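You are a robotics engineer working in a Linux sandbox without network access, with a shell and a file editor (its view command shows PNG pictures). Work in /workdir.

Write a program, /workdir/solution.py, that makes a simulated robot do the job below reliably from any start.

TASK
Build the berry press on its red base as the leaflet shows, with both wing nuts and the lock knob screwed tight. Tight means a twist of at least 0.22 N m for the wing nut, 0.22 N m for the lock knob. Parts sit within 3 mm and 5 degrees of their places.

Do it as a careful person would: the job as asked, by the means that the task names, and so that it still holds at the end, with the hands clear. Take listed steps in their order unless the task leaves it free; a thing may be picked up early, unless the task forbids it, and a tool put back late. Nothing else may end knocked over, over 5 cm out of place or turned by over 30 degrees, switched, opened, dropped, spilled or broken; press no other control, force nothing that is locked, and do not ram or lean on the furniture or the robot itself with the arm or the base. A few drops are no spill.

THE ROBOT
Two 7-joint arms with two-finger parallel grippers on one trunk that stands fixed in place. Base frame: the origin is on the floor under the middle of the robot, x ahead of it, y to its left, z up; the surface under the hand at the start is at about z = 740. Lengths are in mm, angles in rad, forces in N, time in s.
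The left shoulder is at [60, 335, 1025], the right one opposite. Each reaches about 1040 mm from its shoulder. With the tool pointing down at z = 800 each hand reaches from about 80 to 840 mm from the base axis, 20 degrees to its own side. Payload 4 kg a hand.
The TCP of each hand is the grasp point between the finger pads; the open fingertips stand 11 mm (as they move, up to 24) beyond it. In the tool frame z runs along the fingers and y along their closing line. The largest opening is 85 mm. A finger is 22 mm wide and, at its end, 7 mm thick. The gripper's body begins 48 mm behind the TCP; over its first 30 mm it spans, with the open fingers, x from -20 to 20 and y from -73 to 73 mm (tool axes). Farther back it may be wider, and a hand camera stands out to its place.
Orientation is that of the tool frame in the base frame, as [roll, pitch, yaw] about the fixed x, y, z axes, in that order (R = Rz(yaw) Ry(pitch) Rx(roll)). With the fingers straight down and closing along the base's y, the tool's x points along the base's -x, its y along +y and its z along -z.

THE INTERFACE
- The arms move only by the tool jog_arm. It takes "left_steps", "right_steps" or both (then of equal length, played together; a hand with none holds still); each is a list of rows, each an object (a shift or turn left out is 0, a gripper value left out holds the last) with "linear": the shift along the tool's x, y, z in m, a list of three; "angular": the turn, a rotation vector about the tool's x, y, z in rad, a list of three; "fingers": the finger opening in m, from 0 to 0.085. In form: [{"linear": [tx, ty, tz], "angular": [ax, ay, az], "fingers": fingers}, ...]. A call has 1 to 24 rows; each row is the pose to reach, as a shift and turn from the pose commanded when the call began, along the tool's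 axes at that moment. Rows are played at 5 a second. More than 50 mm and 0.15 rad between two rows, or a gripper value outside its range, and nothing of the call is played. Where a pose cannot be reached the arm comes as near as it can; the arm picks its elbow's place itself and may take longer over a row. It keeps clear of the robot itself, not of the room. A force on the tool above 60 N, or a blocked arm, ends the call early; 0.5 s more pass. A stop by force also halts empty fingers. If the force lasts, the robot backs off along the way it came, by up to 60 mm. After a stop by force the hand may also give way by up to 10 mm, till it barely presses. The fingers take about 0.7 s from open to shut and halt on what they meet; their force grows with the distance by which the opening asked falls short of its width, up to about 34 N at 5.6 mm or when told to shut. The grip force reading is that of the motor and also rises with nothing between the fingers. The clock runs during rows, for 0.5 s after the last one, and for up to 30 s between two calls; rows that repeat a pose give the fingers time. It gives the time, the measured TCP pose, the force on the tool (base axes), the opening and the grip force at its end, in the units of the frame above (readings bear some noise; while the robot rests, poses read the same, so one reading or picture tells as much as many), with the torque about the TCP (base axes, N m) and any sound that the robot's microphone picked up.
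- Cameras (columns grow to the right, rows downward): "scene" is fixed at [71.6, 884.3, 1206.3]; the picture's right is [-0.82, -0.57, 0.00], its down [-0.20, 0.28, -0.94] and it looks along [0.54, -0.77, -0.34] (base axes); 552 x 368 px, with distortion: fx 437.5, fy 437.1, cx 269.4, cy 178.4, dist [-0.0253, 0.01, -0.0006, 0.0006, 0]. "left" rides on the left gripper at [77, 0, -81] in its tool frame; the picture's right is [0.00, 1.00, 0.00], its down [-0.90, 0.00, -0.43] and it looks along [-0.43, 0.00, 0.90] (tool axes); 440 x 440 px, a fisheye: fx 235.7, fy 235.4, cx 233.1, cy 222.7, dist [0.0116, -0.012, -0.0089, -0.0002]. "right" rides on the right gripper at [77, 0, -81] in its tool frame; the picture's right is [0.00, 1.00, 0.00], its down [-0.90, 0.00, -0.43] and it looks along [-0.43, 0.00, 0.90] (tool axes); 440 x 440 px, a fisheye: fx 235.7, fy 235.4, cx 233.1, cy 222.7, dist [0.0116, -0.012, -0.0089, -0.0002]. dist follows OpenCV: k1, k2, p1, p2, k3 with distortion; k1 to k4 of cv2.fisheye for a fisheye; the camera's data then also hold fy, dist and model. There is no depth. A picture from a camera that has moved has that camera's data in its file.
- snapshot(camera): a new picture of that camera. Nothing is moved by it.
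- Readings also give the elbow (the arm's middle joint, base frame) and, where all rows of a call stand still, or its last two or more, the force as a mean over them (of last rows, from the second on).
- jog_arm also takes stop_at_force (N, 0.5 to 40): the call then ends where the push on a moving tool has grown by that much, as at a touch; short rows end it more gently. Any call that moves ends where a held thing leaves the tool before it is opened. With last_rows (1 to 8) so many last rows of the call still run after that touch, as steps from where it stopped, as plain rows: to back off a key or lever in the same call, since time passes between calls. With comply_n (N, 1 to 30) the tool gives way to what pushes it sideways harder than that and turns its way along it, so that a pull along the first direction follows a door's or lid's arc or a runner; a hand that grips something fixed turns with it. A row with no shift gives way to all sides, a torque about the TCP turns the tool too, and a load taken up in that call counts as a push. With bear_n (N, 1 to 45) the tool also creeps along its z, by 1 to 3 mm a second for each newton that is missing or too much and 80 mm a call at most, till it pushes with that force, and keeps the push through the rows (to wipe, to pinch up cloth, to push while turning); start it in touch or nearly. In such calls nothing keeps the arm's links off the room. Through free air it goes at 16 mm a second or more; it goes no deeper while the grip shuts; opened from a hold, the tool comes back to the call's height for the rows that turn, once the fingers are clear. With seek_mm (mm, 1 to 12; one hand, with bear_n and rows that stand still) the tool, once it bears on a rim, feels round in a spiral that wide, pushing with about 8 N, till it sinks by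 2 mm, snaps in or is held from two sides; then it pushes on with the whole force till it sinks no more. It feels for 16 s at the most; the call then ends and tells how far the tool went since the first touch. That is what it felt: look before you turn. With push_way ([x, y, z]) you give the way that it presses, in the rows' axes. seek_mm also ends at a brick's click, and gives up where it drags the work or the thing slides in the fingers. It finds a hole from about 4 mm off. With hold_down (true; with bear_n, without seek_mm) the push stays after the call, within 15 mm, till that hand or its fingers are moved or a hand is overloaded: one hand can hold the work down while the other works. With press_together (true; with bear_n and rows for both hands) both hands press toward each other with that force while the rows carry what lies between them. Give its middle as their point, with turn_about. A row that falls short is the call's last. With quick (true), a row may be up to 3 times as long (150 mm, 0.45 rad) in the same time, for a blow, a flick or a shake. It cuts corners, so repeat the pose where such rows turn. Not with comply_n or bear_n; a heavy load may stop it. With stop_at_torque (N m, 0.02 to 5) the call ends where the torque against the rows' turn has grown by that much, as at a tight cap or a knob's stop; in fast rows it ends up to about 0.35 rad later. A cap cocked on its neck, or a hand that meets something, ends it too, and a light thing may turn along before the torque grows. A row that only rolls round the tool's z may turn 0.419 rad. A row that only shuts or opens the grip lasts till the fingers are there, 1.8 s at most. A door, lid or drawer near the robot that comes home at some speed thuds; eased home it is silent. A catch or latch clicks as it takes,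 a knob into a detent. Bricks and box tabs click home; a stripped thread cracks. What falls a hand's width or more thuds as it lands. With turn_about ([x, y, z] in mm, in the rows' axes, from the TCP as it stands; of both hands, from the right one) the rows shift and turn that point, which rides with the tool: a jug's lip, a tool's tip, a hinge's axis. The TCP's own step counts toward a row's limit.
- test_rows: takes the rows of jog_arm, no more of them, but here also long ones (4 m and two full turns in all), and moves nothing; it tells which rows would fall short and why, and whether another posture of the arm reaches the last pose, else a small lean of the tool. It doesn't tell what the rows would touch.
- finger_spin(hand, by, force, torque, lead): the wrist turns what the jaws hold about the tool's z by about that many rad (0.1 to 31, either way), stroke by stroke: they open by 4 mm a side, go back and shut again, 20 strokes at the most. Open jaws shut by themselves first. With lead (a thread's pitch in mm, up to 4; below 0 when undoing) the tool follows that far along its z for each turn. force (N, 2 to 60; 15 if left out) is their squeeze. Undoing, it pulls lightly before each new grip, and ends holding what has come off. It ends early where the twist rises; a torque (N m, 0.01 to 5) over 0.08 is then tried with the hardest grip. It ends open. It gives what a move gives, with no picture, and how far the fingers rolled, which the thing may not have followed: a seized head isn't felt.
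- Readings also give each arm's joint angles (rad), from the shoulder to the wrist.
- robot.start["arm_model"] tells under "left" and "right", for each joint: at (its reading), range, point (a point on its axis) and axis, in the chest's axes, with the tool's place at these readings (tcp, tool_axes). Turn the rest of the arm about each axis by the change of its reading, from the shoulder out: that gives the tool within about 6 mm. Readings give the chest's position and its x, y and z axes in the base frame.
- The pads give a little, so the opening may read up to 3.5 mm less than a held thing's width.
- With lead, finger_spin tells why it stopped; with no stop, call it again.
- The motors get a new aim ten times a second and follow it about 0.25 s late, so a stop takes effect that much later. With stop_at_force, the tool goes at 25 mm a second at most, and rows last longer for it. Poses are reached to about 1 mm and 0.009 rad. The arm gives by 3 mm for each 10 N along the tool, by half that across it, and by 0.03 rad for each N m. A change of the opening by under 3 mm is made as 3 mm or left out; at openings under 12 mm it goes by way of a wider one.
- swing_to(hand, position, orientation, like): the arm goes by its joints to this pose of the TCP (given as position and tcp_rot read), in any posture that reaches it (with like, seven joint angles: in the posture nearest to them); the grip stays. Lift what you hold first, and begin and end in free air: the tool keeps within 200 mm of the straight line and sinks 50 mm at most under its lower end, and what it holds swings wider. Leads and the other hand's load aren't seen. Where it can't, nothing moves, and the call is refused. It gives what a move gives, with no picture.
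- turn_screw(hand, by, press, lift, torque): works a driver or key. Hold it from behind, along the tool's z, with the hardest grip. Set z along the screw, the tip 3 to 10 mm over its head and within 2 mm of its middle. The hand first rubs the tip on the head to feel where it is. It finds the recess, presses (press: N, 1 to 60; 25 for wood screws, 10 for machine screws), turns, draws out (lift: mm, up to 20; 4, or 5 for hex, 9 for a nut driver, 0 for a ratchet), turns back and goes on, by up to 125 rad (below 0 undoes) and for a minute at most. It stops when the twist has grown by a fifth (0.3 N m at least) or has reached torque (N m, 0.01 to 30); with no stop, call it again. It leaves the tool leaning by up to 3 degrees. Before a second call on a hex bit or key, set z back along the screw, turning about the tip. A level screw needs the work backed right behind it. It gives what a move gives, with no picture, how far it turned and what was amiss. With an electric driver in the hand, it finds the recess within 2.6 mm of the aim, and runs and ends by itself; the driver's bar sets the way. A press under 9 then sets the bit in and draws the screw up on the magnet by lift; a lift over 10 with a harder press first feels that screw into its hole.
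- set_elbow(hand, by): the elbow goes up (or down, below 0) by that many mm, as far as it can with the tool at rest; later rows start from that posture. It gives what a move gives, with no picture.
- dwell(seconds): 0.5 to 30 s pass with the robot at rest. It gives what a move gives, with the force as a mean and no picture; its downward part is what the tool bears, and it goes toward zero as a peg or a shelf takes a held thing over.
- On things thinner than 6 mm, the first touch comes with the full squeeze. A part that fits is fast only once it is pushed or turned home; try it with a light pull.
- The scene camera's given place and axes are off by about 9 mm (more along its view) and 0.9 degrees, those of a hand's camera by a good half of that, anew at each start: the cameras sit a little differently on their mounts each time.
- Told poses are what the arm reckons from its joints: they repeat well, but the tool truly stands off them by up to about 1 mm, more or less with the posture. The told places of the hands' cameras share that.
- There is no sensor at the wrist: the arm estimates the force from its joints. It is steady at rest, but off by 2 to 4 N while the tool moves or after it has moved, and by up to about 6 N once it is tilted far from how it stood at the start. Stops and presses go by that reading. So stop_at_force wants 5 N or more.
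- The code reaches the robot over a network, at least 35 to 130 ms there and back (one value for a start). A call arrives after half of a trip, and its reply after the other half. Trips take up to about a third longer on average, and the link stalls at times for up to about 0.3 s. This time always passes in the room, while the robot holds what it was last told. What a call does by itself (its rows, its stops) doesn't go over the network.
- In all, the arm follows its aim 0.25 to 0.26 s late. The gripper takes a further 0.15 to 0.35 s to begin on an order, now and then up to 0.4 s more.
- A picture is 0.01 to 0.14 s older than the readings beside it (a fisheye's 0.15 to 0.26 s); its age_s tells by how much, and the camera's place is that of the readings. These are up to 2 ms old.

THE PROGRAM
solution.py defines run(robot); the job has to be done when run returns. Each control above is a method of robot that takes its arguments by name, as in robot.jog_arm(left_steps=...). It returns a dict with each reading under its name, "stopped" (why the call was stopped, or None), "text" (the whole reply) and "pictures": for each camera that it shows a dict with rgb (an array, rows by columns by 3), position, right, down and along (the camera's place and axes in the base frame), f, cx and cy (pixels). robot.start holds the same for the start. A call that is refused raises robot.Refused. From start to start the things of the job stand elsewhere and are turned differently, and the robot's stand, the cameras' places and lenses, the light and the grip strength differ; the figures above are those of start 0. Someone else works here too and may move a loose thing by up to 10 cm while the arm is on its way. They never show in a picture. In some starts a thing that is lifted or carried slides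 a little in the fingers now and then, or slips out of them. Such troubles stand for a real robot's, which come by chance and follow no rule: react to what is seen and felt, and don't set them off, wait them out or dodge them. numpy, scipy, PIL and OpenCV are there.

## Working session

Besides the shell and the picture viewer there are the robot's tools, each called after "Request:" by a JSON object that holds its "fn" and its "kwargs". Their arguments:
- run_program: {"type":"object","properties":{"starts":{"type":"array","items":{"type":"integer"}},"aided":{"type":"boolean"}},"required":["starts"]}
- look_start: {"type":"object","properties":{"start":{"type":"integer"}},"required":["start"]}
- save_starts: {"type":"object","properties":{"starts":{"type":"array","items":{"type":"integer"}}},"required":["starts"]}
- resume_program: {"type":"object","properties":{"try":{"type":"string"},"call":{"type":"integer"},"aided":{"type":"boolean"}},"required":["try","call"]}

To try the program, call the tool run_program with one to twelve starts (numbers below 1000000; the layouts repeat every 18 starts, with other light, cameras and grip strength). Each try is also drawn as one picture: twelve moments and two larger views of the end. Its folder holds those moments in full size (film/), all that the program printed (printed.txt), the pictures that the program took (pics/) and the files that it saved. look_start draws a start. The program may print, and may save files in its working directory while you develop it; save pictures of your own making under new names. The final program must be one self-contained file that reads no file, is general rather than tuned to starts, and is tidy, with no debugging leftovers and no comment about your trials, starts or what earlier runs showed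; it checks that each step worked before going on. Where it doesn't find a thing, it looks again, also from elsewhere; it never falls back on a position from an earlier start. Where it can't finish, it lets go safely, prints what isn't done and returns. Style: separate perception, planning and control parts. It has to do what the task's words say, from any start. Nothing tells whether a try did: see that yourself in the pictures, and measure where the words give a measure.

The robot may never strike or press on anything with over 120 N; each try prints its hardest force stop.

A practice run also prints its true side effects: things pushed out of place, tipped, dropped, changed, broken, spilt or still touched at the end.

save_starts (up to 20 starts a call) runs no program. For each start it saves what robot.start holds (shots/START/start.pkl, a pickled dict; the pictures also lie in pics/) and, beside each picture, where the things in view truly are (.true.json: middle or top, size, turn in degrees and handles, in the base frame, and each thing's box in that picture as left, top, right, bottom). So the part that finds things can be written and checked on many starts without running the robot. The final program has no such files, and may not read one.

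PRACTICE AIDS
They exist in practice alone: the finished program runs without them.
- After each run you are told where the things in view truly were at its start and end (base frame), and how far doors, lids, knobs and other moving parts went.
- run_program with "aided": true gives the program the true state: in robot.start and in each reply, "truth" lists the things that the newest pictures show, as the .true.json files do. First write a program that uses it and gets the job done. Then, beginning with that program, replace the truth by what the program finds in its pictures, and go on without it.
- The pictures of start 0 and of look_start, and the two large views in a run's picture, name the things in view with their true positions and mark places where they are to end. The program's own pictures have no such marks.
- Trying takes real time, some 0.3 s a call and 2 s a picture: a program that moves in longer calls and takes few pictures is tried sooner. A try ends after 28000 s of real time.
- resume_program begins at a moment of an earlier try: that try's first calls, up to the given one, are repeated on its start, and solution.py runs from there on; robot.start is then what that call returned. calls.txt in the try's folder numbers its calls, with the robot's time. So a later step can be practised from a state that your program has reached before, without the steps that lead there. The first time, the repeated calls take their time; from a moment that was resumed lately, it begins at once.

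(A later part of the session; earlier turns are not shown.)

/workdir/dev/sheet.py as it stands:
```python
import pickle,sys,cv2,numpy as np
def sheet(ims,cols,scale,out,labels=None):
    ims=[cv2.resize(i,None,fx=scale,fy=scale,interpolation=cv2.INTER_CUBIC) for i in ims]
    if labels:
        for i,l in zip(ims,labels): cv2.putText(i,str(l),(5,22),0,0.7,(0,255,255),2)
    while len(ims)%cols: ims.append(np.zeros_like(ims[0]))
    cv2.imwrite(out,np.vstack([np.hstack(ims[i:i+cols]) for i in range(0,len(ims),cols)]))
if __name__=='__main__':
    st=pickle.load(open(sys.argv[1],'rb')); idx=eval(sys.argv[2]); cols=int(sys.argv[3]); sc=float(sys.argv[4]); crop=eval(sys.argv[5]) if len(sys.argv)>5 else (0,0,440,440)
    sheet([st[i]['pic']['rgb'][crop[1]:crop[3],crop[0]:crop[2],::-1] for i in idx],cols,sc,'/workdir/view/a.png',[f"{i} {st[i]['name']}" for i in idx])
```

View /workdir/view/a.png

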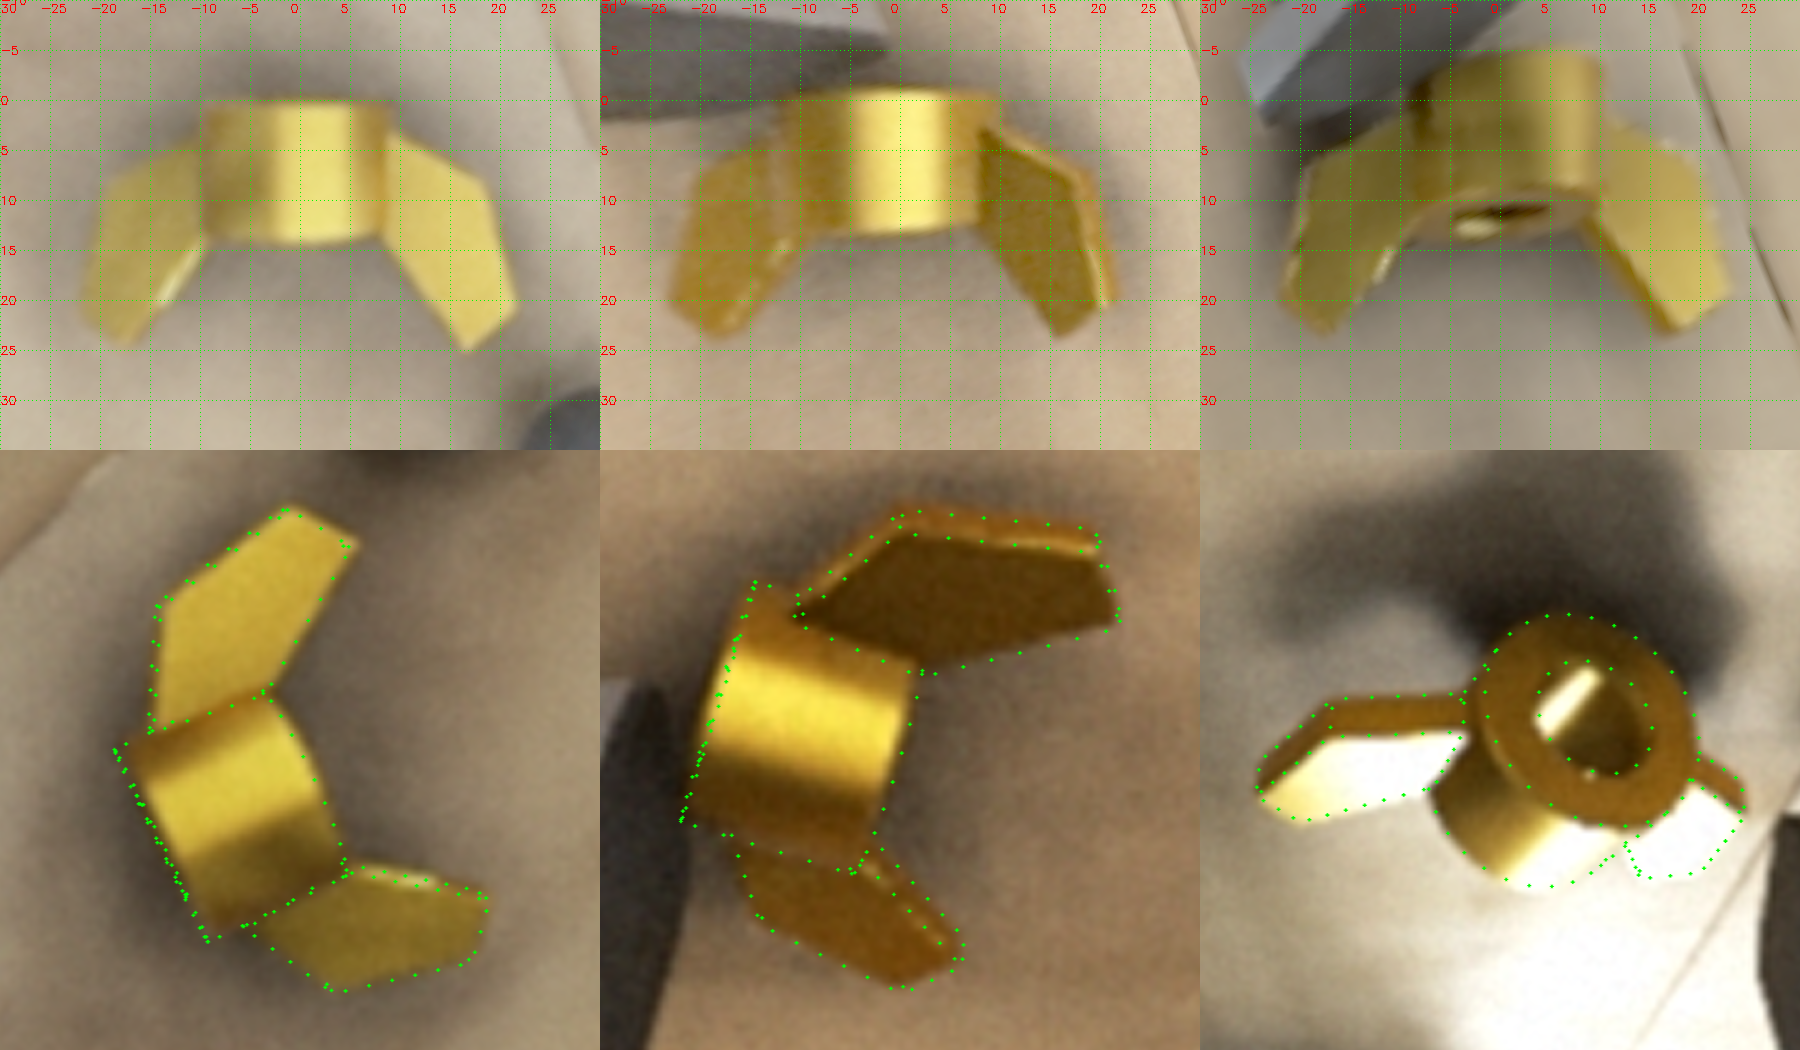

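```bash
cd /workdir; ls; ls src dev; cat src/a_geometry.py
```

```text
dev
pics
runs
shots
solution.py
src
start0
view
dev:
ba.pkl
ba.py
ba2.py
base.py
cal0.py
calib.py
cam.py
collect.py
elbow.py
exp1.py
exp2.py
exp_common.py
grip.pkl
gripfit.py
ls.py
m2.py
m3.py
m_base.py
m_rest.py
meas.py
multi.py
sheet.py
tablefind.py

src:
a_geometry.py
import cv2
import numpy as np
from scipy import ndimage
from scipy.spatial import ConvexHull
from scipy.spatial.transform import Rotation

# ======================================================================================
# Geometry: poses are 4x4 matrices in mm, shapes are unions of convex solids
# ======================================================================================

X, Y, Z = np.eye(3)


def unit(v):
    v = np.asarray(v, float)
    return v / (np.linalg.norm(v, axis=-1, keepdims=True) + 1e-12)


def norm(v):
    return np.linalg.norm(v, axis=-1)


def heading(angle):
    return np.array([np.cos(angle), np.sin(angle), 0.0])


def pose(at=(0, 0, 0), turn=(0, 0, 0)):
    """Pose from a place and a rotation vector or matrix."""
    T = np.eye(4)
    T[:3, :3] = turn if np.ndim(turn) == 2 else Rotation.from_rotvec(turn).as_matrix()
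    T[:3, 3] = at
    return T


def aimed(at, z, x):
    """Pose with the given z axis and its x axis as near to `x` as can be."""
    z = unit(z)
    x = unit(x - z * np.dot(x, z))
    return pose(at, np.column_stack([x, np.cross(z, x), z]))


def inverse(T):
    return pose(-T[:3, 3] @ T[:3, :3], T[:3, :3].T)


def carry(T, points):
    return np.asarray(points) @ T[:3, :3].T + T[:3, 3]


def shifted(T, by):
    return pose(T[:3, 3] + by, T[:3, :3])


def turned(T, turn, about):
    """T turned by a rotation vector about a point, both in the outer frame."""
    R = Rotation.from_rotvec(turn).as_matrix()
    return pose(about + R @ (T[:3, 3] - about), R @ T[:3, :3])


def turn_between(A, B):
    """Rotation vector, in the outer frame, that takes A's axes to B's."""
    return Rotation.from_matrix(B[:3, :3] @ A[:3, :3].T).as_rotvec()


def blend(A, B, share):
    return shifted(turned(A, share * turn_between(A, B), A[:3, 3]), share * (B[:3, 3] - A[:3, 3]))


def circle(radius, z, count, phase=0.0):
    a = phase + np.arange(count) * 2 * np.pi / count
    return np.column_stack([radius * np.cos(a), radius * np.sin(a), np.full(count, float(z))])


class Shape:
    """Convex solids (corner lists) with the lines that show in a picture.

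    marks: rows of point, tangent.  rounds: rows of point, axis, radius, for the outline of a
    rod.  balls: rows of middle, radius.
    """

    def __init__(self, solids=(), marks=(), rounds=(), balls=()):
        self.solids = [np.asarray(s, float) for s in solids]
        self.marks = np.reshape(marks, (-1, 6))
        self.rounds = np.reshape(rounds, (-1, 7))
        self.balls = np.reshape(balls, (-1, 4))
        self._planes = None
        self._skin = None

    def __add__(self, other):
        return Shape(self.solids + other.solids, np.vstack([self.marks, other.marks]),
                     np.vstack([self.rounds, other.rounds]), np.vstack([self.balls, other.balls]))

    def moved(self, T):
        R, m, r, b = T[:3, :3], self.marks, self.rounds, self.balls
        return Shape([carry(T, s) for s in self.solids],
                     np.hstack([carry(T, m[:, :3]), m[:, 3:] @ R.T]),
                     np.hstack([carry(T, r[:, :3]), r[:, 3:6] @ R.T, r[:, 6:]]),
                     np.hstack([carry(T, b[:, :3]), b[:, 3:]]))

    def repeated(self, count):
        """Copies spread evenly round the z axis."""
        return sum((self.moved(pose(turn=Z * 2 * np.pi * k / count)) for k in range(count)), Shape())

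    def plain(self):
        return Shape(self.solids)

    @property
    def planes(self):
        """All face planes, and where each solid's planes begin."""
        if self._planes is None:
            faces = [np.unique(ConvexHull(s).equations.round(4), axis=0) for s in self.solids]
            starts = np.cumsum([0] + [len(f) for f in faces[:-1]])
            self._planes = np.vstack(faces).astype(np.float32), starts
        return self._planes

    def distance(self, points):
        """Distance of points from the shape (never too large), below 0 inside."""
        planes, starts = self.planes
        height = planes[:, :3] @ points.astype(np.float32).T + planes[:, 3:]
        return np.min([h.max(0) for h in np.split(height, starts[1:])], axis=0)

    def hides(self, points, eye, shrink=0.35):
        """Which points cannot be seen from the eye."""
        planes, starts = self.planes
        here = planes[:, :3] @ points.astype(np.float32).T + planes[:, 3:] + shrink
        there = (planes[:, :3] @ eye + planes[:, 3] + shrink).astype(np.float32)[:, None]
        cross = here / (here - there + np.float32(1e-9))
        enter = np.where(here > 0, np.where(there > 0, 2, cross), 0)
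        leave = np.where((here <= 0) & (there > 0), cross, 1)
        return (np.maximum.reduceat(enter, starts) < np.minimum.reduceat(leave, starts)).any(0)

    def outline(self, eye):
        """Points and tangents of all lines as seen from the eye, hidden ones too."""
        points, tangents = [self.marks[:, :3]], [self.marks[:, 3:]]
        at, axis, radius = self.rounds[:, :3], self.rounds[:, 3:6], self.rounds[:, 6:]
        to_eye = eye - at - axis * ((eye - at) * axis).sum(1, keepdims=True)
        cos = np.minimum(radius / (norm(to_eye)[:, None] + 1e-9), 1)
        for side in (1, -1):
            out = unit(to_eye) * cos + side * np.cross(axis, unit(to_eye)) * np.sqrt(1 - cos ** 2)
            points.append(at + radius * out)
            tangents.append(axis)
        for ball in self.balls:
            F = aimed(ball[:3], eye - ball[:3], unit([1, 0.3, 0.01]))
            cos = ball[3] / norm(eye - ball[:3])
            rim = circle(ball[3] * np.sqrt(1 - cos ** 2), ball[3] * cos, 12)
            points.append(carry(F, rim))
            tangents.append(unit(np.cross(Z, rim)) @ F[:3, :3].T)
        return np.vstack(points), np.vstack(tangents)


def lines(corners, step=5.0, closed=False):
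    """Marks along a run of straight edges."""
    corners = np.asarray(corners, float)
    ends = np.roll(corners, -1, 0) if closed else corners[1:]
    marks = []
    for a, b in zip(corners, ends):
        count = max(1, int(norm(b - a) / step + 0.37))
        marks += [np.r_[a + (b - a) * (k + 0.5) / count, unit(b - a)] for k in range(count)]
    return Shape(marks=marks)


def ring(radius, z, step=5.0):
    rim = circle(radius, z, max(8, int(2 * np.pi * radius / step)))
    return Shape(marks=np.hstack([rim, unit(np.cross(Z, rim))]))


def loft(bottom, top, step=5.0):
    """Convex solid between two polygons with as many corners, all its edges marked."""
    shape = Shape([np.vstack([bottom, top])]) + lines(bottom, step, True) + lines(top, step, True)
    return sum((lines(pair, step) for pair in zip(bottom, top)), shape)


def oblong(x0, x1, y0, y1, z):
    return np.array([[x0, y0, z], [x1, y0, z], [x1, y1, z], [x0, y1, z]], float)


def box(x0, x1, y0, y1, z0, z1, step=5.0):
    return loft(oblong(x0, x1, y0, y1, z0), oblong(x0, x1, y0, y1, z1), step)


def drum(radius, z0, z1, step=5.0, sides=12):
    """Upright cylinder with its rims and outline."""
    count = max(1, int((z1 - z0) / step + 0.37))
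    rounds = [[0, 0, z0 + (z1 - z0) * (k + 0.5) / count, 0, 0, 1, radius] for k in range(count)]
    solid = np.vstack([circle(radius, z0, sides), circle(radius, z1, sides)])
    return Shape([solid], rounds=rounds) + ring(radius, z0, step) + ring(radius, z1, step)


def tube(inner, outer, z0, z1, sides=16):
    """Solids of an upright tube, without marks."""
    inner = inner / np.cos(np.pi / sides)
    wall = np.vstack([circle(r, z, sides)[:2] for r in (inner, outer) for z in (z0, z1)])
    return Shape([wall]).repeated(sides)


def ball(radius, at):
    solid = np.vstack([circle(radius * np.cos(a), radius * np.sin(a), 6, a) for a in (-1.1, -0.35, 0.35, 1.1)])
    return Shape([solid + at], balls=[np.r_[at, radius]])
```

```bash
cd /workdir; cat dev/meas.py dev/calib.py dev/cal0.py dev/cam.py
```

```text
import sys,pickle; sys.path.insert(0,'/workdir/dev'); sys.path.insert(0,'/workdir/src')
from a_geometry import *
from cal0 import mkview,G,View
from sheet import sheet
def feat(v):
    if not hasattr(v,'F'):
        f=v.rgb.astype(np.float32); y=f.mean(2); v.F=np.dstack([y,(f[...,0]-f[...,1])*1.0,(f[...,1]-f[...,2])*1.0])
    return v.F
def probe(v,P,T,reach):
    uv=v.proj(P); t=unit(v.proj(P+.05*T)-uv); n=t[:,::-1]*[1,-1]; o=np.arange(-reach-1.5,reach+1.51,.5)
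    Q=(uv[:,None,None]+n[:,None,None]*o[None,:,None,None]+t[:,None,None]*np.array([-1.2,0,1.2])[None,None,:,None]).reshape(len(uv),-1,2).astype(np.float32)
    pr=cv2.remap(feat(v),Q[...,0],Q[...,1],cv2.INTER_CUBIC).reshape(len(uv),-1,3,3).mean(2)
    g=norm(pr[:,3:]-pr[:,:-3])/(1.5*np.sqrt((pr[:,3:,0]+pr[:,:-3,0]+30)/250)); o=(o[3:]+o[:-3])/2
    a,b,c=g[:,:-2],g[:,1:-1],g[:,2:]; pk=(b>=a)&(b>c); d=o[1:-1]+.25*(a-c)/np.minimum(a-2*b+c,-1e-6)*pk
    return uv,n,d,pk*b**2/(b**2+8**2)
def usable(v,P):
    uv=v.proj(P); return (uv.min(1)>4)&(uv.max(1)<435)&(norm(uv-v.c)<235)&~((uv[:,1]>275)&(abs(uv[:,0]-v.c[0])>getattr(v,'free',55)))
def fit(build,prm,free,views,sigmas=(3,2,1.5,1,.7,.6),prior=5.):
    """build(prm)->world Shape; free: names"""
    prm=dict(prm); x0=np.array([prm[k] for k in free],float); x=x0.copy()
    mk=lambda x:build({**prm,**dict(zip(free,x))})
    for sg in sigmas:
        S=mk(x); Sd=[mk(x+1e-4*e) for e in np.eye(len(x))]; Js=[];Ds=[];Ws=[]
        for v in views:
            P,T=S.outline(v.o); ok=usable(v,P)&(norm(np.cross(T,unit(P-v.o)))>.25)
            if S.solids: ok&=~S.hides(P,v.o)
            if hasattr(v,'occ'): ok&=~v.occ.hides(P,v.o)
            if ok.sum()<2: continue
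            uv,n,d,w=probe(v,P[ok],T[ok],np.ceil(3*sg))
            Js.append(np.column_stack([((v.proj(s.outline(v.o)[0][ok])-uv)*n).sum(1)/1e-4 for s in Sd])); Ds.append(d); Ws.append(w)
        J=np.vstack(Js); D=np.vstack(Ds); W=np.vstack(Ws); dx=np.zeros(len(x))
        for _ in range(8):
            w=W*np.exp(-.5*((D-(J@dx)[:,None])/sg)**2); s=w.sum(1); tg=(w*D).sum(1)/(s+1e-9); wt=s/(s+.15)/sg**2
            H=(J.T*wt)@J+np.eye(len(x))/prior**2; dx=np.linalg.solve(H,(J.T*wt)@tg+(x0-x)/prior**2)
        x=x+dx
    sd=np.sqrt(np.diag(np.linalg.inv(H))); print('support %.2f n %d'%(s.mean(),len(s)),' '.join(f'{k}={a:.1f}({b:.1f})' for k,a,b in zip(free,x,sd)))
    return {**prm,**dict(zip(free,x))}
def draw(S,views,out='/workdir/view/a.png',size=640,cols=3,margin=1.15,dots=True):
    ims=[]
    for v in views:
        P,T=S.outline(v.o); uv=v.proj(P); inn=(uv.min(1)>0)&(uv.max(1)<440)
        ok=inn&(~S.hides(P,v.o) if S.solids else True); lo,hi=uv[inn].min(0),uv[inn].max(0); c=(lo+hi)/2; k=size/((hi-lo).max()*margin+8)
        M=np.array([[k,0,size/2-k*c[0]],[0,k,size/2-k*c[1]]]); im=cv2.warpAffine(v.rgb[...,::-1],M,(size,size),flags=cv2.INTER_CUBIC)
        if dots:
            for p in uv[ok]*k+M[:,2]: cv2.circle(im,tuple(int(a*16) for a in p),20,(0,255,0),-1,cv2.LINE_AA,4)
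        ims.append(im)
    sheet(ims,min(cols,len(ims)),1,out)
def views0():
    st=pickle.load(open('/workdir/runs/003_start0/store.pkl','rb')); return [mkview(s,G['D']['4_start0'+s['side']]) for s in st]
def survey0():
    st=pickle.load(open('/workdir/runs/004_start0/store.pkl','rb')); return [mkview(s,G['D']['4_start0'+s['side']]) for s in st]
def tri(obs):
    A=np.zeros((3,3));b=np.zeros(3)
    for v,uv in obs:
        r=v.rays(np.array(uv,float)); M=np.eye(3)-np.outer(r,r); A+=M; b+=M@v.o
    return np.linalg.solve(A,b)
import sys; sys.path.insert(0,'/workdir/dev')
from meas import *
from scipy.optimize import least_squares
SEG=np.delete(G['seg'],8,0); T3=np.array([.1,.5,.9]); s2=np.concatenate([SEG,SEG*[1,-1,1]]); GP=(s2[:,None,0]+T3[None,:,None]*(s2[:,None,1]-s2[:,None,0])).reshape(-1,3); GT=np.repeat(unit(s2[:,1]-s2[:,0]),3,0)
def calib(ss):
    ss=[s for s in ss if s['w']>84]; g=np.array([s['pic']['rgb'].astype(np.float32).mean(2) for s in ss]); img=np.mean(np.sort(g,0)[len(g)//2:],0)
    pic=dict(ss[0]['pic']); pic['rgb']=np.dstack([img]*3)
    mk=lambda d:View(pic,G['C0']@Rotation.from_rotvec(d[3:]/300).as_matrix(),G['o0']+G['C0']@d[:3])
    gx=cv2.Sobel(cv2.GaussianBlur(img,(0,0),1.3),cv2.CV_32F,1,0); gy=cv2.Sobel(cv2.GaussianBlur(img,(0,0),1.3),cv2.CV_32F,0,1)
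    v=mk(np.zeros(6)); n=unit(v.proj(GP+.05*GT)-v.proj(GP))[:,::-1]*[1,-1]
    rs=np.random.RandomState(0); best=np.zeros(6); 
    for sc in(1,.4,.15):
        D=best+rs.randn(1500,6)*np.array([5,5,5,3,3,3])*sc; uv=np.array([mk(d).proj(GP) for d in D]).astype(np.float32)
        e=np.sqrt(abs(cv2.remap(gx,uv[...,0],uv[...,1],1)*n[:,0]+cv2.remap(gy,uv[...,0],uv[...,1],1)*n[:,1])).sum(1); best=D[e.argmax()]
    d=best
    for sg in(2,1.5,1,.7,.6):
        v=mk(d); uv,n,D,W=probe(v,GP,GT,np.ceil(3*sg)); ok=(uv[:,1]<434)&(norm(uv-v.c)<244); W=W*ok[:,None]
        J=np.column_stack([((mk(d+1e-3*e).proj(GP)-uv)*n).sum(1)/1e-3 for e in np.eye(6)]); dx=np.zeros(6)
        for _ in range(8):
            w=W*np.exp(-.5*((D-(J@dx)[:,None])/sg)**2); s=w.sum(1); tg=(w*D).sum(1)/(s+1e-9); wt=s/(s+.15)/sg**2
            dx=np.linalg.solve((J.T*wt)@J+np.eye(6)/25,(J.T*wt)@tg-d/25)
        d=d+dx
    return d,s.mean()
def load(run):
    st=pickle.load(open(f'/workdir/runs/{run}/store.pkl','rb')); D={}
    for side in('left','right'):
        D[side],q=calib([s for s in st if s['side']==side]); print(run,side,D[side],round(q,2))
    return st,[mkview(s,D[s['side']]) for s in st]
def ortho(v,O,A,B,a0,a1,b0,b1,k,step=20):
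    a=np.arange(a0,a1,1/k); b=np.arange(b0,b1,1/k); P=O+a[None,:,None]*A+b[:,None,None]*B; im=v.warp(P)[...,::-1].astype(np.float32); im=(255*(im/255)**.55).astype(np.uint8).copy()
    for x in range(int(np.ceil(a0/step))*step,a1,step):
        im[::4,int((x-a0)*k)]=(0,255,0); cv2.putText(im,str(x),(int((x-a0)*k)-10,12),0,.4,(0,0,255),1)
    for y in range(int(np.ceil(b0/step))*step,b1,step):
        im[int((y-b0)*k),::4]=(0,255,0); cv2.putText(im,str(y),(0,int((y-b0)*k)+4),0,.4,(0,0,255),1)
    return im
import sys,pickle; sys.path.insert(0,'/workdir/dev')
from cam import *
from scipy.spatial.transform import Rotation as Rot
np.set_printoptions(suppress=True,precision=2,linewidth=200)
G=pickle.load(open('/workdir/dev/grip.pkl','rb'))
def mkview(s,d):
    C0,o0=G['C0'],G['o0']; v=View(s['pic']); Rc=v.C@C0.T; R=s['R']@Rot.from_rotvec(Rot.from_matrix(s['R'].T@Rc).as_rotvec()/2).as_matrix()
    return View(s['pic'],R@C0@Rot.from_rotvec(d[3:]/300).as_matrix(),s['p']+R@(o0+C0@d[:3]))
import numpy as np, cv2
class View:
    def __init__(s,pic,C=None,o=None):
        s.rgb=pic['rgb']; s.f=np.array([pic['f'],pic['fy']]); s.c=np.array([pic['cx'],pic['cy']]); s.k=np.array(pic['dist']); s.fish=pic['model']=='fisheye'
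        if C is None:
            u,_,vt=np.linalg.svd(np.column_stack([pic['right'],pic['down'],pic['along']])); C=u@vt; o=np.array(pic['position'],float)
        s.C=C; s.o=o
    def proj(s,P):
        X=(np.asarray(P)-s.o)@s.C
        r=np.hypot(X[...,0],X[...,1])+1e-9
        if s.fish:
            t=np.arctan2(r,X[...,2]); t2=np.minimum(t,1.2)**2; k=s.k
            d=t*(1+t2*(k[0]+t2*(k[1]+t2*(k[2]+t2*k[3]))))
            return X[...,:2]*(d/r)[...,None]*s.f+s.c
        z=np.maximum(X[...,2],1e-3); x=X[...,0]/z; y=X[...,1]/z; r2=np.minimum(x*x+y*y,2); k=s.k
        g=1+r2*(k[0]+r2*(k[1]+r2*k[4]))
        return np.stack([x*g+2*k[2]*x*y+k[3]*(r2+2*x*x),y*g+k[2]*(r2+2*y*y)+2*k[3]*x*y],-1)*s.f+s.c
    def rays(s,uv):
        m=(np.asarray(uv,float)-s.c)/s.f; d=np.linalg.norm(m,axis=-1)+1e-9; t=d.copy(); k=s.k
        for _ in range(6):
            t2=t*t; t=d/(1+t2*(k[0]+t2*(k[1]+t2*(k[2]+t2*k[3]))))
        return np.concatenate([m*(np.sin(t)/d)[...,None],np.cos(t)[...,None]],-1)@s.C.T
    def warp(s,P,img=None):
        uv=s.proj(P).astype(np.float32)
        return cv2.remap(s.rgb if img is None else img,uv[...,0],uv[...,1],cv2.INTER_LINEAR)
def grid(x0,x1,y0,y1,res,z=740):
    xs=np.arange(x1,x0,-res); ys=np.arange(y1,y0,-res)
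    X,Y=np.meshgrid(xs,ys,indexing='ij'); return np.stack([X,Y,np.full_like(X,z)],-1).astype(float)
```

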